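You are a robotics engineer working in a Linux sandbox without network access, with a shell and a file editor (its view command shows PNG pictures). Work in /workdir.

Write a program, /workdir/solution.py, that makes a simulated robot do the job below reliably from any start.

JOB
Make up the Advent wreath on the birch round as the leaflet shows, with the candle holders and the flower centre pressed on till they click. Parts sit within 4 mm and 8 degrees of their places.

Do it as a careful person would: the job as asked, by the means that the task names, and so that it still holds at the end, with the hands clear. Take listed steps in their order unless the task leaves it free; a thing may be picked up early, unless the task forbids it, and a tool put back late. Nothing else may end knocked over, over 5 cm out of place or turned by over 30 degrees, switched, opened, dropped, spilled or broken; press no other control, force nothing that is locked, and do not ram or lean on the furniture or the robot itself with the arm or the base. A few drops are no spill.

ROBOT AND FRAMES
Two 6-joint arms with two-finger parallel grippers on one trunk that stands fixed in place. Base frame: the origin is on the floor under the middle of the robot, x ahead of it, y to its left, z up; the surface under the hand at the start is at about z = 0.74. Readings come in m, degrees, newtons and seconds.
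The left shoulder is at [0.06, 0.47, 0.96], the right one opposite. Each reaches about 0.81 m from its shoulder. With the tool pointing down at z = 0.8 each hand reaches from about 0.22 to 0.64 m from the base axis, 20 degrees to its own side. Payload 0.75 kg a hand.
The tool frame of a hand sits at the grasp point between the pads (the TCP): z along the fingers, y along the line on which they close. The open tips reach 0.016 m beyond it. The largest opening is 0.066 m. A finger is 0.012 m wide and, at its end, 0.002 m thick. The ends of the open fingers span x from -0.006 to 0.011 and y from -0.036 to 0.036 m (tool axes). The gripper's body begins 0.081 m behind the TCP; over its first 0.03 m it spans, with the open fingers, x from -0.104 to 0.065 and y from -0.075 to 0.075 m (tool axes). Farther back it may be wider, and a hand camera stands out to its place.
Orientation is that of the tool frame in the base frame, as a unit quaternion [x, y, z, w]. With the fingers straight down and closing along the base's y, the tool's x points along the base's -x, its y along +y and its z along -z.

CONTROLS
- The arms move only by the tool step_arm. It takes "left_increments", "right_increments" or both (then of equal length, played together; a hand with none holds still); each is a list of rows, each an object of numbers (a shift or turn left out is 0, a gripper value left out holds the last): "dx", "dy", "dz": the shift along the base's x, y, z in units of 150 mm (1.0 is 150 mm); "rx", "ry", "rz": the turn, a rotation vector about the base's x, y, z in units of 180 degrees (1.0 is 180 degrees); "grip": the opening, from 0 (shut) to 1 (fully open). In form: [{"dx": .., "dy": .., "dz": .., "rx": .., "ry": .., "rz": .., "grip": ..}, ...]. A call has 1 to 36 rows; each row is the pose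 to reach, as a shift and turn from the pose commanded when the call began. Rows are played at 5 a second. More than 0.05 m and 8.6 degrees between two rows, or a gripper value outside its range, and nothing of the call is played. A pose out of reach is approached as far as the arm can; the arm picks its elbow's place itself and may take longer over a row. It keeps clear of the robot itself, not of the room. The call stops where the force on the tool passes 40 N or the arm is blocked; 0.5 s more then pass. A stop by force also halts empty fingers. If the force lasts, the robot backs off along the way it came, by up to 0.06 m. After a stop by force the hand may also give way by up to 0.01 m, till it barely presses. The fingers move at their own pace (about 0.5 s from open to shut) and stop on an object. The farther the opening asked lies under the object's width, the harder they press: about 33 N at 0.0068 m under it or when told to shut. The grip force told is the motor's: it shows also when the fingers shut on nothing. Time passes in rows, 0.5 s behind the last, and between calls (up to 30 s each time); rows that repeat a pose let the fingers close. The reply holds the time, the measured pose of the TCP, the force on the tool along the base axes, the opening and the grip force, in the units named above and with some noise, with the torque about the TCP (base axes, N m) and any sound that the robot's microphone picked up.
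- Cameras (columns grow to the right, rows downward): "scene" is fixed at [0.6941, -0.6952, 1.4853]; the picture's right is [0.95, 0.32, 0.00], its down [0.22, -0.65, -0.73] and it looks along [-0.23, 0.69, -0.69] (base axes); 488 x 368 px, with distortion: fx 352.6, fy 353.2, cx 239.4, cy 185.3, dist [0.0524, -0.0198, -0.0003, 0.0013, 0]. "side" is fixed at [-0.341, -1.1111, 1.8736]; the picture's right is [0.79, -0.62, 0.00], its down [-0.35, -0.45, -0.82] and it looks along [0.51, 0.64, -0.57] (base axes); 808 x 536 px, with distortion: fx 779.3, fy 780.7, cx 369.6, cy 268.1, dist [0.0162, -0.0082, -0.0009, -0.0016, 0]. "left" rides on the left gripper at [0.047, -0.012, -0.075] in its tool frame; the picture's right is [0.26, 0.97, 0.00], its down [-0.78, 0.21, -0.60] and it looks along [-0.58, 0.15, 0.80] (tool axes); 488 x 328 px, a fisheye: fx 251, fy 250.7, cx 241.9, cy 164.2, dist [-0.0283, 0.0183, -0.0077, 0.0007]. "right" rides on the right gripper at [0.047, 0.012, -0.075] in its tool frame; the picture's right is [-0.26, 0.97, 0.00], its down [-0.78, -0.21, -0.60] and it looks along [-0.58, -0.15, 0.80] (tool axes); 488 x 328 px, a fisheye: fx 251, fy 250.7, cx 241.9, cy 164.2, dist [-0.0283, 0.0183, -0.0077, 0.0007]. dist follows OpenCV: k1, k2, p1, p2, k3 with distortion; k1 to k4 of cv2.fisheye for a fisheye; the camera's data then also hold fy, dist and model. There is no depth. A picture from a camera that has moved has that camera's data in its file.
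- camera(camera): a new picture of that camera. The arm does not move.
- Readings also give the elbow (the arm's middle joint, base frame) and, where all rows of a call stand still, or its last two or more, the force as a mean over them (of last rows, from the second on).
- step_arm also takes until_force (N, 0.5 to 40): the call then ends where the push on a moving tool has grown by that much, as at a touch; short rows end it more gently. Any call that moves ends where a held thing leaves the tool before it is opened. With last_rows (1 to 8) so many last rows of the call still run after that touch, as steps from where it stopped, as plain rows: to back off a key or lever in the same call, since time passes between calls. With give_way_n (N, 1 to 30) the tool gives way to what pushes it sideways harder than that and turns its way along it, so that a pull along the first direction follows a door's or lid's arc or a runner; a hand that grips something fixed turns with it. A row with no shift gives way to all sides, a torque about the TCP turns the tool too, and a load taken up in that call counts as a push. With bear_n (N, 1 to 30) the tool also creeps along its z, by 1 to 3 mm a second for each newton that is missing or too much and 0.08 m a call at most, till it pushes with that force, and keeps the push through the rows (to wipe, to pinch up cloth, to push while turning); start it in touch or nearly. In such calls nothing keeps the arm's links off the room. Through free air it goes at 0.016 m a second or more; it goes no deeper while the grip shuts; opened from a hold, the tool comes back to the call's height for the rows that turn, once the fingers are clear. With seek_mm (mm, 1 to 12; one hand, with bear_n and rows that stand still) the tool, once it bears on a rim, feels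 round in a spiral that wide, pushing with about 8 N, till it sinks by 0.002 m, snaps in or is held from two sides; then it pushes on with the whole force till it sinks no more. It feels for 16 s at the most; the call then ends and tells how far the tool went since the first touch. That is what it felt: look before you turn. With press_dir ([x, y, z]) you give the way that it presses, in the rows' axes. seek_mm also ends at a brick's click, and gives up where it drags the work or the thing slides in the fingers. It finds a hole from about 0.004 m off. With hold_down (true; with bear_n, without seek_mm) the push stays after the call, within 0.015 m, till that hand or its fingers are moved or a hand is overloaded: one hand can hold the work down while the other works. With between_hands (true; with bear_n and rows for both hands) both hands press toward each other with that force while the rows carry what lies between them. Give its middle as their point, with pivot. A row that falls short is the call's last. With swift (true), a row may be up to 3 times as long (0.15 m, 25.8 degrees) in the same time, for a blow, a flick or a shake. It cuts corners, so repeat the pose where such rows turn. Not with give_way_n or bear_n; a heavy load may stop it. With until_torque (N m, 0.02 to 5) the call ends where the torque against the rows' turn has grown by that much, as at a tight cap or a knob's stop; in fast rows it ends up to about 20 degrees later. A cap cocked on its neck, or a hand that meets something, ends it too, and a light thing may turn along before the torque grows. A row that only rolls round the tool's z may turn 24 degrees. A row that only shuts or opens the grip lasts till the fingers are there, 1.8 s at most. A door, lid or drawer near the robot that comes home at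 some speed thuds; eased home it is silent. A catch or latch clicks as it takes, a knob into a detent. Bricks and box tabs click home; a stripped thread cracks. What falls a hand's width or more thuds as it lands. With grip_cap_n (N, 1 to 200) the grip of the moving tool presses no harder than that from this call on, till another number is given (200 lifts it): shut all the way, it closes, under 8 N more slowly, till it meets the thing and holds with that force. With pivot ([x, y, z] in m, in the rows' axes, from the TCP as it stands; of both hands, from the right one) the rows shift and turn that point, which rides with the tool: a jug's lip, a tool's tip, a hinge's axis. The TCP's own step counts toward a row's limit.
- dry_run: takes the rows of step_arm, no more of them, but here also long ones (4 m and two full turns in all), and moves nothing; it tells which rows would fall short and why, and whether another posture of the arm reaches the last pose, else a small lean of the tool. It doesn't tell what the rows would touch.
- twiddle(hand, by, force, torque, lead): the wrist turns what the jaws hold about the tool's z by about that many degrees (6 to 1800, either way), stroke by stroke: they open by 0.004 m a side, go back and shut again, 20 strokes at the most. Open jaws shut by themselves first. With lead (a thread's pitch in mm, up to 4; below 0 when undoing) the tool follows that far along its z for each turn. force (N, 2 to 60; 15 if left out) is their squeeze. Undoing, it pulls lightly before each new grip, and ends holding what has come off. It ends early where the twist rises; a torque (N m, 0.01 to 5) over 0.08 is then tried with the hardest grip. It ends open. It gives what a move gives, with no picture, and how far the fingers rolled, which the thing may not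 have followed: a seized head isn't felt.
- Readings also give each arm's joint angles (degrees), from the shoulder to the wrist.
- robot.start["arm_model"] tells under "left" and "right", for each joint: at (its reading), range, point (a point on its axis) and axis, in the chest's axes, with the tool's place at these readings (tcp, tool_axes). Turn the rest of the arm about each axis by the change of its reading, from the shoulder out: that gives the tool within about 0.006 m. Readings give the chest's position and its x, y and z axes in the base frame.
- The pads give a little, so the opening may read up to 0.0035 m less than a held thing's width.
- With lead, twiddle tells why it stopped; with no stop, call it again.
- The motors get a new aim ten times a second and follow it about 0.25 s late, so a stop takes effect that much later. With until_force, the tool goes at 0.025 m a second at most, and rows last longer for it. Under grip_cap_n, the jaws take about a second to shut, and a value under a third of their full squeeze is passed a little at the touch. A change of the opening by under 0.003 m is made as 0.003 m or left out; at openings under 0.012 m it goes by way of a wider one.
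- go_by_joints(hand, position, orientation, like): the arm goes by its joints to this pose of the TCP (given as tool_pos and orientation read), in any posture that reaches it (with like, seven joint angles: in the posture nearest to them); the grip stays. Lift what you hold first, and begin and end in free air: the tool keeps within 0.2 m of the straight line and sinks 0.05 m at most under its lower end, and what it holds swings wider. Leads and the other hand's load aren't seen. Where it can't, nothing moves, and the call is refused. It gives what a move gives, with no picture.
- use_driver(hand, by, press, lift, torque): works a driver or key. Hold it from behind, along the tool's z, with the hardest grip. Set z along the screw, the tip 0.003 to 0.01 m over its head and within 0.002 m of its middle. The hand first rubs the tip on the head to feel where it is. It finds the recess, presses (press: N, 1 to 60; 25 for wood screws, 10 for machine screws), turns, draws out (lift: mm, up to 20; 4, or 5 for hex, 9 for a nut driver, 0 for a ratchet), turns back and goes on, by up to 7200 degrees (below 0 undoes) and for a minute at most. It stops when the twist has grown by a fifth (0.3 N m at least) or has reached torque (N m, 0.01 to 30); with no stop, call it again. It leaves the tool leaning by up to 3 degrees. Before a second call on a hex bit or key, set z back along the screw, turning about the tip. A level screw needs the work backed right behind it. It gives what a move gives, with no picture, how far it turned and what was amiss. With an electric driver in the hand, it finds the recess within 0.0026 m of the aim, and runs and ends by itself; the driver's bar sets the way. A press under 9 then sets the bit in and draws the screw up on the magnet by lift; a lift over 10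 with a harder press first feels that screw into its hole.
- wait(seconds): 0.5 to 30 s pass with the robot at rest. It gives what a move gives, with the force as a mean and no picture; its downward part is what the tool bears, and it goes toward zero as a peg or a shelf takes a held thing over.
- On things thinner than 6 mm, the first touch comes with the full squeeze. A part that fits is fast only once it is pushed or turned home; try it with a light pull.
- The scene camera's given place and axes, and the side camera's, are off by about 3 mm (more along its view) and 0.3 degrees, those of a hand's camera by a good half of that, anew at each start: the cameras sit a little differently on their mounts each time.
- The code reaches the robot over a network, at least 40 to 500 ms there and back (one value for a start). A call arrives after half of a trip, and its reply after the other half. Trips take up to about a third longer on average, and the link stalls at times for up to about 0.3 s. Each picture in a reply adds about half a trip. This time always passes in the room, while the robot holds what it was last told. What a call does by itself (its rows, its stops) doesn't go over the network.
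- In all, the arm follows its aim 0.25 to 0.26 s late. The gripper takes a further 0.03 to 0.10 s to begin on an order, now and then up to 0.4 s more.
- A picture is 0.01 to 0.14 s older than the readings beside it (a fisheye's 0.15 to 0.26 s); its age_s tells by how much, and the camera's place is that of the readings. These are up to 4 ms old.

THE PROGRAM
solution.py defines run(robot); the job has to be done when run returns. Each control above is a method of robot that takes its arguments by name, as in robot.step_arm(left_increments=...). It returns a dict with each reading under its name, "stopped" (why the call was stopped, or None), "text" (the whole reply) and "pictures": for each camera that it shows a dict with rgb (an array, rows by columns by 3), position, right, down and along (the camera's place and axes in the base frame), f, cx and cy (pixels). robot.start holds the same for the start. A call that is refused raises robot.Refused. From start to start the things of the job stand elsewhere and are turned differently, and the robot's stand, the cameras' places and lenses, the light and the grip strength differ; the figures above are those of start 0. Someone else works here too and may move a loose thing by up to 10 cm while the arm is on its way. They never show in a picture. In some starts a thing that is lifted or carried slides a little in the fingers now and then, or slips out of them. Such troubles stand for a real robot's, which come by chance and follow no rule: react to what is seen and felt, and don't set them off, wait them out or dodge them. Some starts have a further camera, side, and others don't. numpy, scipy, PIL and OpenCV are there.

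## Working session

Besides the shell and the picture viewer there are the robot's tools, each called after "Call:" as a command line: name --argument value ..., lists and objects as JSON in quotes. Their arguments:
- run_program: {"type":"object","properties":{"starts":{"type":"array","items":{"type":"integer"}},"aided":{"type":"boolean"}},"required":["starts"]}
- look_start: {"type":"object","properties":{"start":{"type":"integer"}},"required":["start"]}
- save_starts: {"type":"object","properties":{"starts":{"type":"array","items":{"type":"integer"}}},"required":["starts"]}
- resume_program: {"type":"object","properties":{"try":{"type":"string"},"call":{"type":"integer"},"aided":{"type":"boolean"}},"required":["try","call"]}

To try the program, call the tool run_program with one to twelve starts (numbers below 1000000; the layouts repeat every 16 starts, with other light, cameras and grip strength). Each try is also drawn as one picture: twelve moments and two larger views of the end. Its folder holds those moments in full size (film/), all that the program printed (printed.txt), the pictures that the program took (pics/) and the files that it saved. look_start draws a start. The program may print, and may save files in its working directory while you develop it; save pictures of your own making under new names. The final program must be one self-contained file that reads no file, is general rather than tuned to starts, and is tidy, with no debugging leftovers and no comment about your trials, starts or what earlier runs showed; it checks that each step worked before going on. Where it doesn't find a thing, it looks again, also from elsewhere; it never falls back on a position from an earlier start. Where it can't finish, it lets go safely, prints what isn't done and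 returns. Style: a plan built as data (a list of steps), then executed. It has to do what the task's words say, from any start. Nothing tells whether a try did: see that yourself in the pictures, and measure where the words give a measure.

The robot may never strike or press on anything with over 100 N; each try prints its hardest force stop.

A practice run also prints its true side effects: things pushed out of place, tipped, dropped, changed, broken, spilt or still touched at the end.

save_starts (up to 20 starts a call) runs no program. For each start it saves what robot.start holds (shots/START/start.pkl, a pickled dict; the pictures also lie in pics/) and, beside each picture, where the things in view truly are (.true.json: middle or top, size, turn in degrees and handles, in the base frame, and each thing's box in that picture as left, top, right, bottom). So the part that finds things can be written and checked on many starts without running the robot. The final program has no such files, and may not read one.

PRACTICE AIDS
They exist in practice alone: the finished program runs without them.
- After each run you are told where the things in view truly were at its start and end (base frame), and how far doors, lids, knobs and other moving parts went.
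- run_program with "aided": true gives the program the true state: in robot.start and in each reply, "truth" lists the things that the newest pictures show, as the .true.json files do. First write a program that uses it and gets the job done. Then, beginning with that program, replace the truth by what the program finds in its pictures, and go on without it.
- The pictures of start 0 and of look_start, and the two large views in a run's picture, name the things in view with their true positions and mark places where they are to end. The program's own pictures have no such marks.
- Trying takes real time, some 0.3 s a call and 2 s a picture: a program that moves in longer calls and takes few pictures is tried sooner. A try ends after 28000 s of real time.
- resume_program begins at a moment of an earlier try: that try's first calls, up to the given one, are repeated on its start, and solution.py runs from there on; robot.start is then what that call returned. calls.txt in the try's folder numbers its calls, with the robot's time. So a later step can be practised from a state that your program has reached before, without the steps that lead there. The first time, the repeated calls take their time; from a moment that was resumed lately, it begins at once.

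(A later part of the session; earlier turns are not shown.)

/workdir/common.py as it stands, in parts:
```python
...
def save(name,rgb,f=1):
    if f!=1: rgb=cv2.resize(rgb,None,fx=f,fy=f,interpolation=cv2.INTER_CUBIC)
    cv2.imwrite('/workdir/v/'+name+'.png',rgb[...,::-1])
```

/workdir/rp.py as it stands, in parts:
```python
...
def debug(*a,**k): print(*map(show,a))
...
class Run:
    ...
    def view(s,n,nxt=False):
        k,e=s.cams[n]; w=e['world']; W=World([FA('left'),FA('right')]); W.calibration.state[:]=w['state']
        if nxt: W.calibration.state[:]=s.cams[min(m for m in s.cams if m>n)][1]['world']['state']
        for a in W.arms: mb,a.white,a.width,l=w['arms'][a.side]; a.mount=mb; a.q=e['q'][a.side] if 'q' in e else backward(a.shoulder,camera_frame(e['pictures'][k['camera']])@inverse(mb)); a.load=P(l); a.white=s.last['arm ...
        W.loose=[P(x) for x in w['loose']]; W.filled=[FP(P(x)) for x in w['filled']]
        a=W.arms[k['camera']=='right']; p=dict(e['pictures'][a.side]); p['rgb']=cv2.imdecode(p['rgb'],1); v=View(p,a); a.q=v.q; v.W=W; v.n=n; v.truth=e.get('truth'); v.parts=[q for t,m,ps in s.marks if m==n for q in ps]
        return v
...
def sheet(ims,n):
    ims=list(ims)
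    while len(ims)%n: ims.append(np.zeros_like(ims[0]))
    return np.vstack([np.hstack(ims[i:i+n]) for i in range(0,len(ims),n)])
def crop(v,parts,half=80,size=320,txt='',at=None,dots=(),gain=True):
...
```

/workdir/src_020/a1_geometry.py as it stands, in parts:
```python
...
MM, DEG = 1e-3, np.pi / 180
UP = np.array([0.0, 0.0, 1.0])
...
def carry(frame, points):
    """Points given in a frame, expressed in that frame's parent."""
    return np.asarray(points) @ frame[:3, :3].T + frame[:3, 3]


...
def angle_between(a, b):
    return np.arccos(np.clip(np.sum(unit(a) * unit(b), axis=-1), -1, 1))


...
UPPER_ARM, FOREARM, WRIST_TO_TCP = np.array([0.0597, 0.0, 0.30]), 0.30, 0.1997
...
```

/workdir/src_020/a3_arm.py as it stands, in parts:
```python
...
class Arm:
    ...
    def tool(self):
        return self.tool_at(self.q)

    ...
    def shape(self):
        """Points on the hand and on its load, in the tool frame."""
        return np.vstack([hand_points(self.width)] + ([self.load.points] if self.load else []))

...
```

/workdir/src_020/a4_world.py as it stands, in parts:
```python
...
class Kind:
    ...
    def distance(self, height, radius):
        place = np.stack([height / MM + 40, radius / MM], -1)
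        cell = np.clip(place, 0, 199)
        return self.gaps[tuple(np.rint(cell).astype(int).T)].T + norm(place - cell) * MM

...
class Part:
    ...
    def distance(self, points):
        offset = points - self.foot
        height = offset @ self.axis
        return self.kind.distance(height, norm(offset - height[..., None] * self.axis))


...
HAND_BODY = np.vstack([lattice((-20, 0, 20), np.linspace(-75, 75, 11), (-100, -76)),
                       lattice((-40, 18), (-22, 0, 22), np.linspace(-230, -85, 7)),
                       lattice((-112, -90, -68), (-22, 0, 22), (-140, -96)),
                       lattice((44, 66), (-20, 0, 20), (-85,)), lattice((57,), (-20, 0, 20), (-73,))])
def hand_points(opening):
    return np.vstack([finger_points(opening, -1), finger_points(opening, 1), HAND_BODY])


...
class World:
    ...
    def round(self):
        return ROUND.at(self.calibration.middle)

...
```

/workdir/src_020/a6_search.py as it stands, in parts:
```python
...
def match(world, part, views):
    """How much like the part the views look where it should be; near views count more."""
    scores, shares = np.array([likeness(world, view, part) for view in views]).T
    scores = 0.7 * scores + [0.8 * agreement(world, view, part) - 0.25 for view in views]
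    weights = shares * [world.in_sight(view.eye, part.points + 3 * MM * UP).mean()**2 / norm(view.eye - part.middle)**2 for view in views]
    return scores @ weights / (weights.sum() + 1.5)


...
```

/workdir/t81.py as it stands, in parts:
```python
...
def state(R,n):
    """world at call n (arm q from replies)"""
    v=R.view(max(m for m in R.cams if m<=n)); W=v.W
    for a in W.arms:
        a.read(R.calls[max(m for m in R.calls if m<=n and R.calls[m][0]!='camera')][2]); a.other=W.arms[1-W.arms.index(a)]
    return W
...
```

```bash
cd /workdir; python dl2.py 020_start58 612-830 "MOVE,hover,in hand,blocked,grip,TROUBLE,#" | sed 's/blocked/\nblocked/g' | cut -c1-330; python dl2.py 020_start50 655-760 "MOVE,TURN,inspect,search,TROUBLE,placed,#"; python dl2.py 020_start63 515-650 "MOVE,TURN,inspect,search,TROUBLE,placed"
```

```text
618 MOVE pine cone pick 4 left 65.00 6.03
625 grip 36.60 632:[1.8 -2.4 12.6] t2 h[1.8 -2.4 12.6] h[-0.7 0.2 4.4] h[-0.1 0.2 3.] h[0.2 -0.3 0.1] 641:[1.3 -2.2 0.6] t5 
blocked@641 646:[0.4 -0.8 12.5] t1 h[0.4 -0.8 12.5] h[-0.3 -0.7 3.3] h[-0.1 -1. 3.3] h[0.3 1.4 2.2] h[0.5 1.4 2.1] h[-1.3 -1.6 2.7] h[0.9 -0.7 2.4] h[0.8 -0.3 2.4] h[0.9 -0.3 2.2] h[0.8 -0.1 2.2] h[0.8 -0.2 2.2] h[0.5 -0.4 2.2] h[0.4 -0.5 2.2] h[0.4 -0.5 2.2] h[0.4 -0.5 2.2] h[0. -0.5 2.2] 
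blocked@662 667:[-0.9 0.1 12.2] t2 h[-1.8 0.1 12.2] h[-0.3 1.1 4.] h[-0. 0.8 3.9] h[0.5 -0.3 3.8] h[0.6 -0.5 3.8] h[0.5 -0.4 3.8] h[0.6 -0.5 3.8] h[0.6 -0.5 3.7] h[0.6 -0.8 3.7] h[0.6 -0.9 3.7] h[0.7 -1.1 3.6] h[0.6 -1.3 3.6] h[0.6 -1.4 3.5] h[0.7 -1.5 3.5] h[0.9 -1.4 3.5] h[0.9 -1.4 3.5] 
blocked@683 688:[0.4 -2.2 15.4] t1 h[0.9 -3. 15.4] h[-0.3 -0.6 7.5] h[-0.2 -0.3 3.1] h[0.3 -0.3 3.] h[0.4 -0.4 2.9] h[0.7 -0.5 2.9] h[0.8 -0.5 3.] h[0.8 -0.6 3.] h[0.8 -0.7 3.] h[0.7 -0.6 3.] h[0.6 -0.6 3.] h[0.6 -0.6 3.] h[0.5 -0.7 2.9] h[0.4 -0.7 3.] h[0.4 -0.8 3.] h[0.4 -0.7 3.] 
blocked@704 709:[-0. -0.9 8.2] t2 h[0.5 -0.1 8.2] h[-0. -0.4 3.8] h[0.3 -2.1 0.8] h[-0.4 -0.9 2.3] h[0.8 -1.1 2.1] h[-0. -0.1 2.5] h[0.5 -0.9 0.9] h[0.5 -0.9 1.] h[0.7 -1. 1.] h[-1.2 0.4 0.7] 724:[-0.6 -1.6 -0.] t2 
blocked@724 729:[-1.5 0. 12.1] t1 h[-1.5 0. 12.1] h[-0. -0.8 4.7] h[0.7 -1.1 2.3] h[-1.2 -0.4 3.7] h[0.4 -0.2 2.9] h[0.9 -0.7 1.9] h[0.4 -0. 2.6] h[0.7 -0.3 1.7] h[0.7 -0.5 1.7] h[0.8 -0.5 1.7] h[0.7 -0.5 1.7] h[0.6 -0.4 1.7] h[0.5 -0.4 1.7] h[0.4 -0.5 1.7] h[0.5 -0.6 1.7] h[0.3 -0.7 1.7] 
blocked@745 750:[-2. -1.7 8.6] t2 h[-2.8 -3. 8.6] h[1.1 -1.1 9.] h[-1.1 -0.7 4.5] h[0.4 -1.1 3.2] h[-0.3 1.3 1.5] h[-0.1 0.7 1.7] h[0.1 -0.3 2.2] h[0.7 -0.5 1.4] h[0.6 -0.5 1.4] h[0. 0. 1.5] h[0.4 0. 1.4] h[0.7 -0.1 1.4] h[0.7 -0.2 1.5] h[0.8 -0.3 1.5] h[0.9 -0.3 1.4] h[1. -0.3 1.4] 
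blocked@766 771:[0.1 -2.1 11.9] t2 h[1.6 -2.1 11.9] h[-1.1 1.3 2.7] h[-0.2 1.4 2.3] h[0.3 0.7 2.5] h[0.7 -0.4 2.2] h[0.5 -1.6 3.7] h[-0. -0.7 2.6] h[-0. -0.7 2.4] h[0.2 -1. 2.4] h[-0.5 -1.1 3.] h[1.3 -0.9 3.8] h[0.2 -1.7 3.3] h[0.6 -1.1 2.7] h[0.5 -1.7 5.8] h[0.3 -0.7 5.] h[1.1 -2.4 1.9] 
blocked@787 792:[0.5 -0.8 10.8] t1 h[-0.3 0.5 10.8] h[0.4 -0.4 2.6] h[0.5 -0.5 2.6] h[0.6 -0.6 2.5] h[0.7 -0.6 2.5] h[0.6 -0.8 2.5] h[0.6 -0.7 2.6] h[0.5 -0.6 2.5] h[0.4 -0.8 2.5] h[0.4 -0.8 2.5] h[0.4 -0.7 2.5] h[0.3 -0.7 2.5] h[-0.9 -0.2 2.5] h[-0.7 -0.3 2.4] h[-0.4 -0.4 2.4] h[-0.3 -0.4 2.4] 
blocked@808
809 TROUBLE the pine cone pick won't go in

659 placed [0.9 0.7 -0.3 -1.1 -1.9 -0.1] [0.74, 0.84] False <[500.3 151.1 757.8] tilt 2 az 151>
664 inspect <[742.4 116.8 764.] tilt 31 az 25> -0.21 False
664 TROUBLE lost sight of the pine cone pick
677 search 3 [1]
683 search 6 [0]
687 inspect <[741.9 121.8 769.7] tilt 72 az -25> 0.27 False
689 inspect <[741.6 122.1 770.] tilt 71 az -25> 0.46 False
691 inspect <[756. 141.9 781.1] tilt 95 az -72> 0.41 False
693 inspect <[743.7 119.9 763.5] tilt 65 az -25> 0.38 False
693 TROUBLE the pine cone pick can't be gripped
702 inspect <[754.9 142.1 781.9] tilt 96 az -74> 0.28 False
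704 inspect <[742.5 122.3 769.3] tilt 75 az -29> 0.40 False
706 inspect <[742.8 122.3 769.2] tilt 75 az -30> 0.46 False
708 inspect <[755.3 142. 780.8] tilt 89 az -70> 0.41 False
708 TROUBLE the pine cone pick can't be gripped
719 inspect <[744.6 120.1 766.8] tilt 50 az -15> 0.29 False
721 inspect <[744. 120.9 767.3] tilt 51 az -16> 0.34 False
723 inspect <[749.6 128.1 790.9] tilt 113 az -45> 0.31 False
725 inspect <[746.1 119. 765.6] tilt 51 az -16> 0.44 False
725 TROUBLE the pine cone pick can't be gripped
736 inspect <[735.2 132.2 793.5] tilt 100 az -30> -0.39 False
736 TROUBLE lost sight of the pine cone pick
747 search 3 [1]
753 search 6 [1]

521 placed [1. 0.3 -0.6 0.6 -2. -0.] [0.66, 0.51] False <[474.4 -34.1 757.4] tilt 2 az -164>
526 inspect <[387. 317.5 735.1] tilt 12 az 158> -0.99 False
526 TROUBLE lost sight of the pine cone pick
537 search 3 [0]
541 inspect <[555.6 519.8 739.] tilt 3 az -65> 0.81 False
543 inspect <[555.8 518.9 739.6] tilt 1 az -93> 0.96 False
545 inspect <[555.9 518.9 739.6] tilt 1 az -84> 0.97 False
548 inspect <[554.7 518. 740.8] tilt 1 az 55> 0.96 False
550 inspect <[554.9 518.1 740.7] tilt 1 az 76> 0.96 False
550 MOVE pine cone pick 1 left 25.00 2.23
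578 placed [-0.1 0.5 -0.4 -1.8 -0.3 -0.2] [0.68, 0.82] False <[509.5 168.1 757.6] tilt 2 az 101>
583 inspect <[766.7 206.1 776.7] tilt 46 az -16> 0.16 False
585 inspect <[760.9 184.7 788.1] tilt 80 az 17> 0.40 False
587 inspect <[773.2 207.6 786.2] tilt 40 az -55> -0.40 False
587 TROUBLE lost sight of the pine cone pick
600 search 3 [1]
606 search 6 [0]
610 inspect <[758.6 169.7 791.7] tilt 107 az -28> 0.22 False
612 inspect <[761. 170.5 793.6] tilt 112 az -33> 0.10 False
612 TROUBLE lost sight of the pine cone pick
625 search 3 [1]
631 search 6 [1]
643 search 12 [0]
647 inspect <[264.2 398.2 771.9] tilt 122 az 17> 0.67 True
647 TURN <[264.2 398.2 771.9] tilt 122 az 17> left 120.00 0.99
```

```bash
cd /workdir; cat > t87.py <<'E'
"""presses: hole, arm, lean, force at click"""
import glob,re,sys
for d in sorted(glob.glob('runs/019_start*')+glob.glob('runs/020_start*')):
    out=[];cur=None
    for l in open(d+'/debug.txt'):
        m=re.match(r'(\d+)\|\d+ +(.*)',l)
        if not m: continue
        t=m[2]
        if t.startswith('MOVE'):
            k=re.match(r'MOVE (.*) (\w+) (left|right) (\S+) ',t); cur=None
            if 'holder' in t or 'centre' in t: cur=[k[2][0]+k[3][0]+'%.0f'%float(k[4]),0,0]; out.append(cur)
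        if cur and t.startswith('press'):
            cur[1]=max(cur[1],float(re.findall(r'\[(.*?)\]',t)[1].split()[2])); cur[2]+='wiggle' in t
    print(d[-2:],*['%s:%.0f%s'%(a,b,'W'*c) for a,b,c in out])
E
python t87.py; awk -F'|' '$1>=672 && $1<=680' runs/020_start58/debug.txt | sed 's/  */ /g' | cut -c1-190
cat > t88.py <<'E'
from t81 import *
R=Run('020_start49')
for n in (232,243,250,256,265):
    W=state(R,n); a=W.arms[0]; pts=carry(a.tool,HAND_BODY); d=W.distance(pts); i=d.argmin()
    print(n,'lean %.1f'%(angle_between(a.tool[:3,2],-UP)/DEG),'q',a.q/DEG,'tcp',a.tool[:3,3]/MM,'gap %.1f'%(d[i]/MM),HAND_BODY[i]/MM,pts[i]/MM)
R=Run('020_start58')
for n in (675,700,760):
    W=state(R,n); a=W.arms[0]; pts=carry(a.tool,a.shape[:len(hand_points(.03))]); d=W.distance(pts); i=d.argmin(); o=W.arms[1]
    print(n,'lean %.1f'%(angle_between(a.tool[:3,2],-UP)/DEG),'q',a.q/DEG,'tcp',a.tool[:3,3]/MM,'gap %.1f'%(d[i]/MM),a.shape[i]/MM,pts[i]/MM,'other',cKDTree(carry(o.tool,o.shape)).query(pts)[0].min()/MM)
E
python t88.py
cat > t89.py <<'E'
from rp import *
ims=[]
for s,n in ((50,687),(50,689),(50,693),(63,585),(63,610)):
    R=Run('020_start%d'%s); v=R.view(n); ims.append(crop(v,v.parts,100,320,txt='%d@%d'%(s,n)))
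save('a',sheet(ims,5))
E
python t89.py && echo ok
```

```text
32 Nr35:13 9l30:21 0l10:12 6l10:19 3l20:17
33 Nr35:0 9l30:14 0l10:18 6l30:16 3l30:19
34 Nr40:14 9l35:17 0l15:18 6l15:19 3l10:20
35 Nr35:12 9l35:19 0l10:18 6l15:21 3l20:18
36 Nr35:15 9l35:22 0l10:17 6l10:18 3l25:16
37 Nr35:0 9l30:24 0l10:22 6l10:0 6l10:17 3l10:19
38 Nl15:0 9l35:13 0l10:18 6l15:17 3l10:17
39 Nr35:11 9l30:18 0l10:17 6l10:13 3l20:14
42 Nl20:10 9l30:18 0l15:19 6l10:19 3l10:19
43 Nr35:12 9l35:21 0l10:18 6l10:16 3l10:19
44 Nr30:0 9l35:18 0l15:20 6l15:15 3l15:22
47 Nr35:12 9l35:0 9l35:0 9l35:22 0l15:16 6l20:22 3l20:23
48 Nr35:14 9l35:20 0l10:17 6l10:20 3l10:18
49 Nr35:10 9l35:40 9r40:20 0l15:22 6l30:18 3l30:20
50 Nr45:0 9l35:23 0l10:24 6l15:21 3l10:22
53 Nr35:12 9l30:17 0l10:19 6l10:17 3l10:20
55 Nl25:0 9l30:0 9l30:15 0l10:17 6l25:16 3l15:30
56 Nr35:0 9l35:21 0l10:18 6l15:20 3l20:19
57 Nr35:12 9l35:24 0l10:18 6l15:15 3l10:17
58 Nl20:16 9l35:20 0l10:20 6l10:16 3l10:18
59 Nr30:0 9l35:18 0l10:16 6l10:22 3l10:26
61 Nr30:0 9l35:14 0l15:20 6l15:0 6l25:21 3l25:21
62 Nr35:0 Nr30:13 9l35:17 0l15:19 6l15:18 3l5:21
63 Nr35:8 9l35:17 0l15:21 6l25:21 3l20:22
672|1311 got [-0.1 0.1 0.1] [-0.02, 0.03, -0.03, 0.02, 0.08, -0.13]
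672|1311 hover [ 0.5 -0.4 3.8]
672|1311 nudge [-0.8 -0.2 -0.7] want [-0.5 0.4 -1. ] exp [-0.5 0.3 -1.4] [-0.04, 0.17, -0.0, -0.02, -0.0, -0.09]
673|1312 got [ 0. -0.1 -0.1] [-0.0, 0.06, -0.09, -0.0, 0.06, 0.03]
673|1312 hover [ 0.6 -0.5 3.8]
673|1312 nudge [ 0.1 -0.1 -1.1] want [-0.6 0.5 -1. ] exp [-0.3 0.5 -1.8] [-0.01, 0.22, -0.0, -0.01, -0.01, -0.1]
674|1313 got [ 0. -0. -0.] [-0.02, 0.04, -0.03, 0.05, 0.04, -0.01]
674|1313 hover [ 0.6 -0.5 3.7]
674|1313 nudge [-0.3 -0.3 -0.8] want [-0.6 0.5 -1. ] exp [-0.4 0.5 -2. ] [-0.02, 0.24, -0.01, -0.02, -0.01, -0.09]
675|1314 got [-0. -0.2 -0. ] [-0.04, 0.07, -0.08, 0.07, 0.06, 0.01]
675|1314 hover [ 0.6 -0.8 3.7]
675|1314 nudge [-0.2 -0.2 -1. ] want [-0.6 0.8 -1. ] exp [-0.4 0.5 -2.1] [-0.02, 0.25, -0.02, -0.04, -0.02, -0.1]
676|1316 got [ 0. -0.1 -0. ] [-0.0, 0.03, -0.05, 0.01, 0.02, 0.0]
676|1316 hover [ 0.6 -0.9 3.7]
676|1316 nudge [ 0.2 -0.1 -0.7] want [-0.6 0.9 -1. ] exp [-0.3 0.5 -2. ] [-0.01, 0.24, -0.03, -0.02, -0.03, -0.07]
677|1316 got [ 0.1 -0.2 -0.1] [-0.03, 0.08, -0.08, 0.08, 0.04, -0.01]
677|1316 hover [ 0.7 -1.1 3.6]
677|1316 nudge [-1.4 1.5 2.2] want [-0.7 1.1 -1. ] exp [-0.7 1.1 -1.2] [-0.02, 0.0, 0.29, -0.04, -0.06, -0.23]
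678|1318 got [-0. -0.2 0. ] [-0.01, -0.01, -0.01, -0.03, -0.01, -0.21]
678|1318 hover [ 0.6 -1.3 3.6]
678|1318 nudge [ 0.3 1. -0.5] want [-0.6 1.3 -1. ] exp [-0.5 1.3 -1.4] [-0.0, 0.0, 0.36, -0.01, -0.14, -0.15]
679|1319 got [ 0. -0.1 -0.1] [-0.16, 0.01, 0.31, 0.51, -0.1, -0.28]
679|1319 hover [ 0.6 -1.4 3.5]
679|1319 nudge [ 1.9 1.6 -0. ] want [-0.6 1.4 -1. ] exp [-0.6 1.2 -2.1] [0.07, 0.0, 0.29, -0.25, -0.26, -0.0]
680|1320 got [ 0. -0.2 0. ] [-0.02, 0.01, 0.01, 0.06, -0.02, -0.0]
680|1320 hover [ 0.7 -1.5 3.5]
680|1320 nudge [-0.6 0.4 -0.3] want [-0.7 1.5 -1. ] exp [-0.8 1.6 -1.9] [0.01, 0.0, 0.41, -0.12, -0.17, -0.06]
232 lean 36.0 q [-44.1  57.3 -36.8   2.8  33.6  -2.6] tcp [560.1   4.8 806.3] gap 19.3 [ 57.   0. -73.] [494.7  65.3 831.8]
243 lean 42.3 q [-44.2  55.7 -29.1   4.2  21.2  -4.3] tcp [561.    4.5 798.5] gap 3.2 [ 66.   0. -85.] [482.5  75.8 816.9]
250 lean 44.8 q [-44.2  54.9 -27.1   5.8  17.6  -6.6] tcp [562.9   4.3 803. ] gap 3.0 [ 66.   0. -85.] [483.   75.  816.9]
256 lean 49.7 q [-44.2  54.9 -26.    8.7  11.7 -10.3] tcp [570.   -1.4 810.8] gap 1.0 [ 66.   0. -85.] [488.7  69.  815.5]
265 lean 54.8 q [-44.2  51.9 -19.   29.6   2.6 -32. ] tcp [564.8   3.  820.7] gap 2.0 [ 66.   0. -85.] [483.1  72.8 815.7]
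675 lean 61.1 q [ -67.5   56.1  -20.9   51.    89.6 -131.8] tcp [377.8  92.2 808.2] gap 21.0 [  7.  -18.3  16. ] [397.4  85.5 793.6] other 31.592891559220647
700 lean 59.3 q [ -67.1   54.4  -18.6   50.2   87.5 -132.5] tcp [377.3  95.3 808.3] gap 21.0 [  7.  -18.3  16. ] [396.6  88.1 793.6] other 33.989493019696354
760 lean 61.2 q [ -65.8   60.6  -30.3   47.3   97.3 -134.1] tcp [380.5  95.1 807.4] gap 21.0 [  7.  -18.1  16. ] [401.3  91.5 793.6] other 20.016988841321798
ok
```

View /workdir/v/a.png

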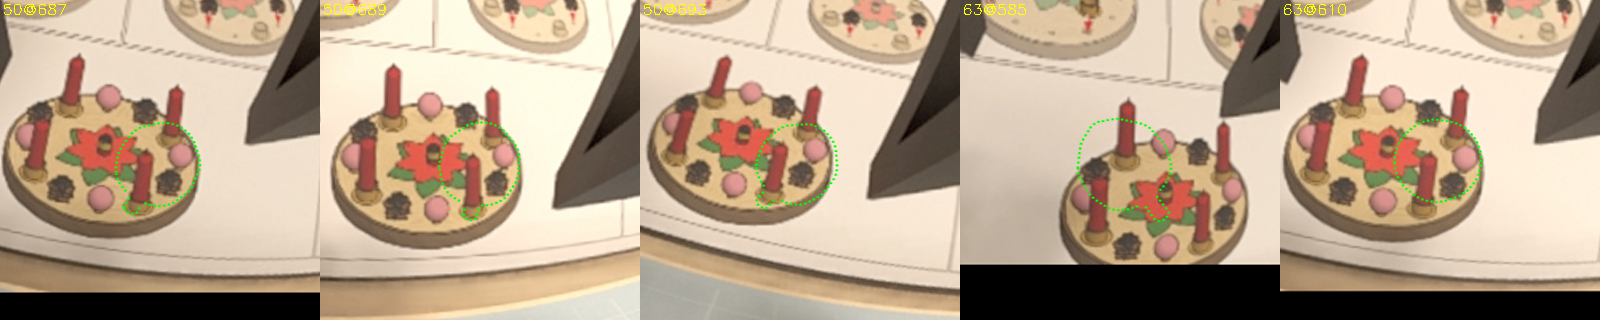

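```bash
cd /workdir; cat > t90.py <<'E'
from t81 import *
R=Run('020_start58')
for n in list(range(667,686,2))+[700,760]:
    W=state(R,n); a,o=W.arms; print(n,R.calls[n][0],'F',a.force,'Fo',o.force,'oq',(o.q/DEG).round(2).tolist(),'otcp',o.tool[:3,3]/MM)
W=state(R,675)
for a in W.arms: print(a.side,'wrist',carry(a.tool,[0,0,-WRIST_TO_TCP])/MM,'elbow',np.array(a.reply[a.side+'_elbow'])/MM,'dir',a.tool[:3,2].round(2).tolist())
a,o=W.arms; A,O=carry(a.tool,a.shape),carry(o.tool,o.shape); d,j=cKDTree(O).query(A); i=d.argmin(); print(d[i]/MM,a.shape[i]/MM,o.shape[j[i]]/MM,A[i]/MM,O[j[i]]/MM)
save('a',sheet([cv2.resize(R.view(n).rgb[::-1,::-1].copy(),None,fx=1.5,fy=1.5) for n in (666,667)],2))
E
python t90.py | sed 's/  */ /g' && echo ok
```

```text
667 camera F [-0.5 1.2 1.4] Fo [-0.5 -0.9 0.8] oq [37.3, 50.52, -31.11, 43.73, 67.14, -96.82] otcp [443.9 -16.8 850.5]
669 step_arm F [-2.8 7.3 2.9] Fo [-1.3 -0.6 0.8] oq [37.28, 50.56, -31.1, 43.78, 67.13, -96.84] otcp [444. -16.9 850.2]
671 step_arm F [-0.1 3.3 4.4] Fo [-0.3 -0.6 0.4] oq [37.28, 50.57, -31.1, 43.78, 67.12, -96.85] otcp [443.9 -16.9 850. ]
673 step_arm F [-2.5 7.9 5.2] Fo [-0.7 -0.2 0.6] oq [37.28, 50.58, -31.1, 43.77, 67.11, -96.85] otcp [443.9 -16.9 849.9]
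675 step_arm F [-4.5 8.3 7.8] Fo [-0.4 -0.2 0.5] oq [37.28, 50.6, -31.1, 43.79, 67.15, -96.83] otcp [443.8 -16.9 849.8]
677 step_arm F [-4.6 8.5 8.2] Fo [-0.7 -0.1 0.1] oq [37.28, 50.6, -31.1, 43.79, 67.14, -96.84] otcp [443.8 -16.9 849.7]
679 step_arm F [ 2.3 -6.9 9.2] Fo [ 0.1 -0.1 1.7] oq [37.28, 50.62, -31.1, 43.81, 67.13, -96.9] otcp [443.8 -16.8 849.6]
681 step_arm F [ 2.4 -8.1 10. ] Fo [-0.6 -0.8 0.2] oq [37.28, 50.63, -31.08, 43.84, 67.11, -96.86] otcp [443.8 -16.9 849.4]
683 step_arm F [ 2. -8.2 11.1] Fo [-0.6 0.2 -0.1] oq [37.28, 50.66, -31.11, 43.84, 67.12, -96.86] otcp [443.8 -16.8 849.3]
685 step_arm F [ 0.7 -4. -3.4] Fo [1. 0.3 0.1] oq [37.28, 50.67, -31.1, 43.84, 67.12, -96.86] otcp [443.7 -16.8 849.2]
700 step_arm F [-1.5 7.6 6. ] Fo [-1.7 0. 0.7] oq [37.29, 50.69, -31.07, 43.84, 67.12, -96.87] otcp [443.5 -16.8 848.9]
760 step_arm F [ 0.5 -4.3 12.2] Fo [0. 0.6 0.5] oq [37.3, 50.82, -31.11, 43.79, 67.11, -96.93] otcp [443.6 -16.6 847.7]
left wrist [246.6 -23.3 904.7] elbow [ 167.9 209. 1077.9] dir [0.66, 0.58, -0.48]
right wrist [ 498.4 -132.8 1003. ] elbow [ 275. -307. 1104.1] dir [-0.27, 0.58, -0.77]
31.592891559220647 [-20. -75. -76.] [-6.7 38.5 7. ] [384.1 -3.3 859.5] [404.8 -24.6 848.8]
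ok
```

```bash
cd /workdir; wc -l src/*.py solution.py; diff -r src src_020 && echo same; cat build.sh; cat ed.py
```

```text
   158 src/a1_geometry.py
   287 src/a2_views.py
   247 src/a3_arm.py
   227 src/a4_world.py
   109 src/a5_sight.py
   176 src/a6_search.py
    95 src/a7_moves.py
   181 src/a8_grips.py
   356 src/a9_actions.py
    45 src/dev.py
    22 src/e10.py
    18 src/e12.py
    34 src/e2.py
    34 src/e3.py
    30 src/e4.py
    24 src/e5.py
    35 src/e6.py
    26 src/e7.py
     1 src/e8.py
    15 src/e9.py
    42 src/exp0.py
    22 src/kin0.py
   203 src/z_plan.py
  2084 solution.py
  4471 total
same
#!/bin/bash
# build.sh dev [eN] : everything + recorder (+ experiment) ; build.sh : final (debug lines stripped)
cd /workdir
if [ -n "$1" ]; then cat src/a*.py src/z*.py src/dev.py ${2:+src/$2.py} > solution.py; else cat src/a*.py src/z*.py | grep -v '^ *debug(' > solution.py; fi
python -m py_compile solution.py && wc -l solution.py
import glob
def path(f): return '/workdir/'+f if '.' in f else glob.glob(f'/workdir/src/{f}*.py')[0]
def sub(f,a,b,c=1):
    f=path(f); s=open(f).read(); assert a in s,(f,a); open(f,'w').write(s.replace(a,b,c))
def cut(f,a,b,new=''):
    f=path(f); s=open(f).read(); i=s.index(a); j=s.index(b,i+1) if b else len(s); open(f,'w').write(s[:i]+new+s[j:])
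```

```bash
cd /workdir; cat src/a9_actions.py
```

```text
# ----------------------------------------------------------------- finding

INSPECTION = ((-45, 42), (45, 42), (0, 28), (-85, 30), (85, 30), (0, 70))
# Spots on the table, from the middle of the mat, and the side to look from.
SURVEY = [(-0.12, -0.22, -30), (-0.10, -0.36, 0), (0.08, -0.38, -35), (0.02, -0.30, 10), (0.14, -0.20, -10), (0.0, -0.19, 40),
          (-0.18, 0.12, 0), (-0.05, 0.19, -30), (0.13, 0.18, 10), (0.04, 0.26, 40), (0.14, 0.34, -25), (0.14, 0.50, -10),
          (0.11, 0.56, -40), (0.03, 0.40, -30), (-0.03, 0.32, 35), (-0.13, 0.40, 0), (-0.15, 0.28, 40), (-0.22, 0.32, -20)]
OUTSKIRTS = [(-0.24, 0.18, 20), (-0.22, 0.0, -10), (-0.05, 0.0, 0), (0.12, 0.0, 0), (-0.24, -0.18, 0), (-0.22, -0.4, 0), (-0.24, 0.5, 0)]
AROUND = [(0, 0, -25), (0, 0, 35), (0.07, 0, 0), (0, 0.08, -20), (-0.07, 0, 20), (0, -0.08, 20)]


def nearest_arm(world, point):
    return min(world.arms, key=lambda arm: norm(arm.shoulder - point))


def tour(world, frame, stops, turned=0):
    """Views of spots on the table that are given in a frame."""
    for x, y, aside in stops:
        spot = np.r_[carry(frame, [x, y, 0])[:2], 0.775]
        view = look_at(world, nearest_arm(world, spot), spot, (aside + turned) * DEG, 58 * DEG, 0.28)
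        if view:
            yield view


def search(world, kinds, views=()):
    """Look for the missing parts of some kinds: where one was last seen, then all over the table from new sides."""
    last = [part for part in world.vanished if part.kind in kinds][-1:]
    sights = [tour(world, pose(part.middle), AROUND) for part in last]
    sights += [tour(world, world.mat, SURVEY[::-1] + OUTSKIRTS, world.arms[0].random.choice([-40, -20, 20, 40]))]
    sights, views = chain(*sights), list(views)
    while any(map(world.missing, kinds)) and (more := list(islice(sights, 3 if len(views) < 6 else 6))):
        views += more
        take_stock(world, views, kinds)
        debug('search', len(views), [world.missing(kind) for kind in kinds])
    world.vanished = [part for part in world.vanished if not (part.kind in kinds and world.missing(part.kind))]


def inspect(world, part):
    """Look closely at a loose part till its pose is certain, and put that pose in the world."""
    arm, others, views, merit = nearest_arm(world, part.middle), world.without(part), [], 0
    for aside, dip in INSPECTION:
        view = look_at(world, arm, part.middle, aside * DEG, dip * DEG, 0.12 + 1.5 * part.kind.radius)
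        views += unmixed(others, [view] if view else [], part.kind)
        if view and len(views) > 1:
            found, merit, certain = recognise(others, part.kind, part.middle, views)
            debug('inspect', found, merit, certain)
            if certain or merit < 0.15:
                break
    if merit < 0.25:
        raise world.lose(part)
    world.loose = others.loose + [found]
    return found


def holder_sighting(world, view, holder, slack):
    """Where a view has the hole of a holder that is in it; no hole if the holder isn't made out."""
    expected = holder.part.moved(world.wreath)
    seen = fit(world, expected, [view], doubt([slack, slack, 1 * MM], 0.5 * DEG))
    holes = [holder.hole] if agreement(world, view, seen) > 0.25 else []
    return view, view.project(world.calibration.holes()[holes] + seen.middle - expected.middle), holes


def follow_round(world, views, slack, holders=()):
    """Place the round anew by its open holes and by some of its holders; tells whether the views allow it."""
    calibration, holes = world.calibration, set(range(12)) - {place.hole for place in world.filled}
    sightings = [calibration.sighting(view, holes, max(slack, 2 * MM)) for view in views]
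    sightings += [holder_sighting(world, view, holder, max(slack, 3 * MM)) for view, holder in product(views, holders)]
    agreed = calibration.follow(sightings, slack)
    debug('holes', [list(map(int, s[2])) for s in sightings], calibration.miss, calibration.spot / [MM, MM, DEG])
    return agreed


def trace_wreath(world, view):
    """The place of the round at which a view best shows the colours of the parts on it."""
    spots = world.calibration.spot + lattice(range(-60, 61, 3), range(-60, 61, 3), np.arange(-12, 13, 2) * DEG / MM)
    scores = -norm(spots - world.calibration.spot)
    for part in (place.part for place in world.filled):
        middles = spots * [1, 1, 0] + norm(part.middle[:2]) * heading(bearing(part.middle) + spots[:, 2]) + part.middle[2] * UP
        scores += sample(blur(np.maximum(view.colours[part.kind.colour], 0) * view.clear, 5), view.project(middles)[None])[0]
    return spots[np.argmax(scores)]


def locate_round(world):
    """Look at the round and place it anew, however far it has slid."""
    calibration = world.calibration
    for arm, aside in product(world.arms, (0, 40, -40)):
        view = look_at(world, arm, calibration.middle, aside * DEG, 58 * DEG, 0.28)
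        if view and (found := find_round(view)):
            spot, pixels, holes = found
            if calibration.follow([(view, pixels, (holes + round((spot[2] - calibration.spot[2]) / (30 * DEG))) % 12)], 0.03):
                return
        elif view and len(world.holders) > 2:
            calibration.spot[:] = trace_wreath(world, view)
            follow_round(world, [view], 5 * MM, world.holders)
            if follow_round(world, [view], 4 * MM, world.holders) and calibration.miss < 0.7:
                return
    raise Trouble("the round is not to be made out")


# ---------------------------------------------------------------- handling

PADS = 0.01 * UP


def approach(world, grasp):
    """Bring the open hand to just before a grasp and take a picture."""
    travel(world, grasp.arm, shifted(grasp.tool, 0.04 * way_back(grasp.tool)), opening=grasp.opening, rest=1)
    return grasp.arm.look()


def close_in(arm, tool):
    """Slide the open fingers into a grasp and shut them; tells the tool frame just before."""
    back, target = way_back(tool), carry(tool, PADS)
    arm.line(shifted(tool, 0.02 * back), pace=0.008)
    arm.settle(PADS, target + 0.016 * back, [2.5 * MM] * 3, 4)
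    arm.steer(PADS, target + 0.006 * back)
    arm.settle(PADS, target, [1.2 * MM, 1.2 * MM, 0.9 * MM], 6)
    debug('close_in', arm.offset(PADS, target) / MM, turn_of(arm.tool[:3, :3] @ tool[:3, :3].T) / DEG)
    if norm(arm.offset(PADS, target)) > 5 * MM:
        raise Trouble("something is in the fingers' way")
    before = arm.tool
    arm.set_grip(0)
    return before


def let_go(arm, opening):
    """Open the fingers and draw them back."""
    arm.load = None
    arm.set_grip(opening)
    arm.line(shifted(arm.tool, 0.04 * way_back(arm.tool)), pace=0.007, rest=1)


def check_load(world, arm):
    if arm.width < width_of(arm.load.kind) / 2:
        part, arm.load = arm.load.moved(arm.tool), None
        raise world.lose(part)


def pick_up(world, part, grasp, leeway=0.0):
    """Take a loose part and lift it; it may be wider in the fingers than planned by a leeway."""
    world.tried.append(grasp.tool)
    arm, view = grasp.arm, approach(world, grasp)
    seen = fit(world, part, [view], doubt([1.5 * MM, 1.5 * MM, 0.7 * MM], 1 * DEG), (8, 4, 2, 2))
    debug('pre-grasp', seen.change_from(part) / np.repeat([MM, DEG], 3), likeness(world, view, seen))
    if likeness(world, view, seen)[0] < 0.15 or norm(seen.middle - part.middle) > 5 * MM:
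        raise Trouble(f"the {part.kind.name} is not where it was")
    held = seen.moved(inverse(close_in(arm, shifted(grasp.tool, seen.middle - part.middle))))
    debug('grip', arm.width / MM)
    allowed = ((7 if part.kind is CONE else 4) + 15 * abs(held.axis[1])) * MM
    if not -allowed < arm.width + 1 * MM - width_of(part.kind) < allowed + leeway:
        let_go(arm, grasp.opening + 0.008)
        raise Trouble(f"the fingers missed the {part.kind.name}")
    world.loose.remove(part)
    arm.load = held.moved(pose([0, -held.middle[1], 0]))
    arm.line(shifted(arm.tool, 0.04 * UP), pace=0.005, rest=1)
    check_load(world, arm)


def lay_down(world, arm):
    """Lay the load on a free patch, turned so that it is easy to take again."""
    for _, tool, opening in layings(world, arm, arm.load)[:1]:
        world.tried.append(tool)
        travel(world, arm, shifted(tool, 0.025 * UP), rest=1)
        check_load(world, arm)
        point = arm.load.middle
        arm.line(shifted(tool, 0.008 * UP), pace=0.006, rest=1)
        arm.sink(point, carry(tool, point) - 1 * MM * UP, 2)
        world.loose.append(arm.load.moved(arm.tool))
        debug('laid', world.loose[-1])
        return let_go(arm, opening + 0.008)
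    raise Trouble(f"no room to lay the {arm.load.kind.name} down")


def turn_about(world, part):
    """Take a part in any way and lay it down more handily."""
    options = [grasp for arm in world.arms for grasp in grasps(world, arm, part, ALL_LEANS) if grasp.cost < 9]
    for margin in np.array([0, 9, 13, 18]) * MM:
        options = options or [grasp for arm in world.arms for grasp in rough_grasps(world.narrowed(margin), arm, part)]
    if not options:
        raise Trouble(f"the {part.kind.name} can't be gripped")
    handy = min(HANDY_TILTS[part.kind]) * DEG
    grasp = min(options, key=lambda grasp: grasp.cost + max(abs(grasp.lean) - handy - (42 if grasp.lean > 0 else 32) * DEG, 0) / (5 * DEG))
    debug('TURN', part, grasp.arm.side, grasp.lean / DEG, grasp.cost)
    pick_up(world, part, grasp, leeway=8 * MM)
    lay_down(world, grasp.arm)


def recover(world):
    """After trouble, get the hands up and empty."""
    for arm in world.arms:
        for _ in range(3):
            with suppress(Trouble):
                arm.hold()
                if arm.load:
                    check_load(world, arm)
                elif arm.width < 0.05:
                    arm.set_grip(arm.width + 0.012)
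                if arm.tool[2, 3] < 0.88:
                    arm.line(raised(arm, arm.tool, 0.04), pace=0.006)
                if arm.load:
                    lay_down(world, arm)
                break


# -------------------------------------------------------------- setting in

# Sideways offsets in mm for one try after another.
TRIALS = [(0, 0), (0, 0), (0.9, 0), (-0.5, 0.8), (-0.5, -0.8), (0, 0), (0.8, 1.3), (-1.5, 0), (0.8, -1.3)]


def mouth_of(world, place):
    return np.r_[place.part.moved(world.wreath).foot[:2], place.mouth]


def watch(world, arm, place):
    """Bring the other hand's camera to where it sees the load and its place from the side."""
    helper, mouth = arm.other, mouth_of(world, place) + 4 * MM * UP
    room = np.vstack([carry(shifted(arm.tool, shift), np.vstack([arm.shape, hand_points(arm.width + 0.016)]))
                      for shift in (0 * UP, (place.foot - place.mouth - 0.016) * UP, 0.04 * way_back(arm.tool))])
    facing, across = bearing(np.cross(arm.tool[:3, 1], UP)), (140 if place.kind.leaves else 120) * DEG
    aside = min((wrap(facing + side * across - bearing(mouth - helper.shoulder)) for side in (-1, 1)), key=abs)
    if not face(world, helper, mouth, aside, (40 if place.kind.leaves else 26) * DEG, 0.17, room):
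        raise Trouble("no side view of the place")


def measure(world, arm, place, slack=0.5 * MM):
    """Find the load and its place in both cameras; tells where the load's foot is from the mouth."""
    check_load(world, arm)
    own, side = arm.look(), arm.other.look()
    load = arm.load.moved(own.tool)
    hiding = [load.points + shift * UP for shift in (0, -1.5 * MM)]
    views, cups = [own.without(*hiding), side.without(*own.fingers, *hiding)], [cup for cup in world.holders if cup.hole == place.hole]
    if not follow_round(world, views, slack, cups) and slack > 1 * MM and not follow_round(world, views, slack, world.holders):
        raise Trouble("the round is not where it was")
    views = [own.place(), unhidden(world, side.place().without(*own.fingers), load.middle)]
    if cups and load.foot[2] < place.mouth + 2 * MM:
        views = [view.without(cups[0].part.moved(world.wreath).points) for view in views]
    held, score = in_hand(world, views, arm.load)
    debug('in hand', held.change_from(arm.load) / np.repeat([MM, DEG], 3), score, held.moved(own.tool), 'off', arm.offset(held.foot, mouth_of(world, place)) / MM)
    if score < 0.1:
        raise Trouble(f"the {place.kind.name} has slipped in the fingers")
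    arm.load = held
    return arm.offset(held.foot, mouth_of(world, place))


def line_up(world, arm, place):
    """Bring the load upright to just over its place, from above; tells the tool frame at the end of the way in, and the opening."""
    for attempt in range(5):
        options = placings(world, arm, place, arm.load) or placings(world, arm, replace(place, foot=place.foot + 5 * MM), arm.load)
        if not options:
            raise Trouble(f"no way to set the {place.kind.name} in as it is held")
        miss = arm.offset(arm.load.foot, mouth_of(world, place))
        near = norm(miss[:2]) < 0.02 and miss[2] < 0.04

        def twist(tool):
            return norm(turn_of(tool[:3, :3] @ arm.tool[:3, :3].T))

        _, seated, opening = min(options, key=lambda option: option[0] + (20 if near else 1) * twist(option[1]))
        tool = shifted(seated, (place.mouth - place.foot + 0.012) * UP)
        if near and twist(tool) < 15 * DEG and not arm.other.parked:
            arm.line(shifted(tool, 0.01 * UP), pace=0.006)
        else:
            travel(world, arm, shifted(tool, 0.01 * UP))
            watch(world, arm, place)
        arm.line(tool, pace=0.004, rest=1)
        miss = measure(world, arm, place, 2 * MM)
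        load = arm.load.moved(arm.tool)
        spin = wrap(load.change_from(place.part.moved(world.wreath))[5], 2 * np.pi / place.kind.leaves) if place.kind.leaves else 0
        if max(load.tilt, abs(spin)) < (3 + 0.5 * attempt) * DEG and miss[2] > 4 * MM:
            break
    return seated, opening


def dip(arm, mouth):
    """Come down on a mouth in steps that take out the foot's sideways error; tells whether it is met."""
    for _ in range(16):
        miss = arm.offset(arm.load.foot, mouth)
        aside, height = norm(miss[:2]), miss[2]
        debug('hover', miss / MM)
        if height < 0.8 * MM:
            return aside < 1.5 * MM or height < -2 * MM
        if aside < 0.55 * MM and height < 4.5 * MM:
            level, weight = -1.5 * MM, 0.5
        elif aside < 0.3 * height and height > 4.5 * MM:
            level, weight = 0.55 * height, 0.5
        else:
            level, weight = max(height - 1 * MM, 2.5 * MM), 0.25
        arm.steer(arm.load.foot, mouth + level * UP, (1, 1, weight))
    return False


def enter(world, arm, place):
    """Start the load into its place; tells the opening to let go with and the push."""
    for trial in TRIALS:
        seated, opening = line_up(world, arm, place)
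        push, aside = 0.0, np.r_[trial, 0] * MM
        for force in (3, 6) if dip(arm, mouth_of(world, place) + aside) else ():
            push = arm.sink(arm.load.foot, mouth_of(world, place) + aside - 4.5 * MM * UP, force, push)
            miss = measure(world, arm, place)
            if arm.clicked or (miss[2] < -2.5 * MM and norm(miss[:2]) < 8 * MM):
                return opening, push
            if miss[2] > -1 * MM or norm(miss[:2]) > 1.2 * MM:
                break
        debug('blocked')
        world.tried.append(seated)
        arm.line(shifted(arm.tool, 0.01 * UP), pace=0.003)
    raise Trouble(f"the {place.kind.name} won't go in")


def bring_home(world, arm, place, push):
    """Take a load that has started in down to its seat. If it is to click, press it, gripping anew as needed."""
    load, foot = arm.load, place.part.moved(world.wreath).foot
    height = load.kind.height if load.kind is HOLDER else (PADS - load.foot) @ load.axis
    pivot, seat = load.foot + height * load.axis, foot + height * UP
    arm.sink(pivot, seat + (2.5 if load.kind.leaves else 0.5) * MM * UP, 4, push)
    for inward in (0.7, 0.2, 1.2) if place.clicks else ():
        arm.press(pivot, seat, inward)
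        if arm.clicked:
            break
        arm.relax()
        arm.set_grip(arm.width + 6 * MM)
        arm.set_grip(0)
    arm.relax()


def fault(seen, target, patience):
    """How far a part is out of its place, as a share of what is allowed."""
    change = seen.change_from(target)
    spin = wrap(change[5], 2 * np.pi / seen.kind.leaves) if seen.kind.leaves else 0
    return max(norm(change[:2]) / (5 * MM), abs(change[2]) / (3.5 * MM), seen.tilt / (7 * DEG), abs(spin) / (5.3 * DEG)) / (1 + 0.1 * patience)


def set_in(world, arm, place):
    """Put the load in its place, press it home if it is to click, and see that it sits."""
    with world.calibration.supple():
        arm.clicked = False
        opening, push = enter(world, arm, place)
        with suppress(Stopped):
            bring_home(world, arm, place, push)
        with suppress(Stopped):
            let_go(arm, opening)
        world.filled.append(place)
        views = [arm.look(), arm.other.look()]
        views[1] = views[1].without(*views[0].fingers)
        follow_round(world, views, 1 * MM)
        target = place.part.moved(world.wreath)
        seen = fit(world, target, views, doubt([1 * MM, 1 * MM, 5 * MM], 4 * DEG))
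        there = max(likeness(world, view, seen)[0] for view in views) > 0.2
        debug('placed', seen.change_from(target) / np.repeat([MM, DEG], 3), [round(float(likeness(world, view, seen)[0]), 2) for view in views], arm.clicked, seen)
    if not (arm.clicked if place.clicks else there and fault(seen, target, world.redone.count(place)) < 1):
        world.filled.remove(place)
        world.redone.append(place)
        world.loose.append(seen)
        raise Trouble(f"the {place.kind.name} doesn't sit")
```

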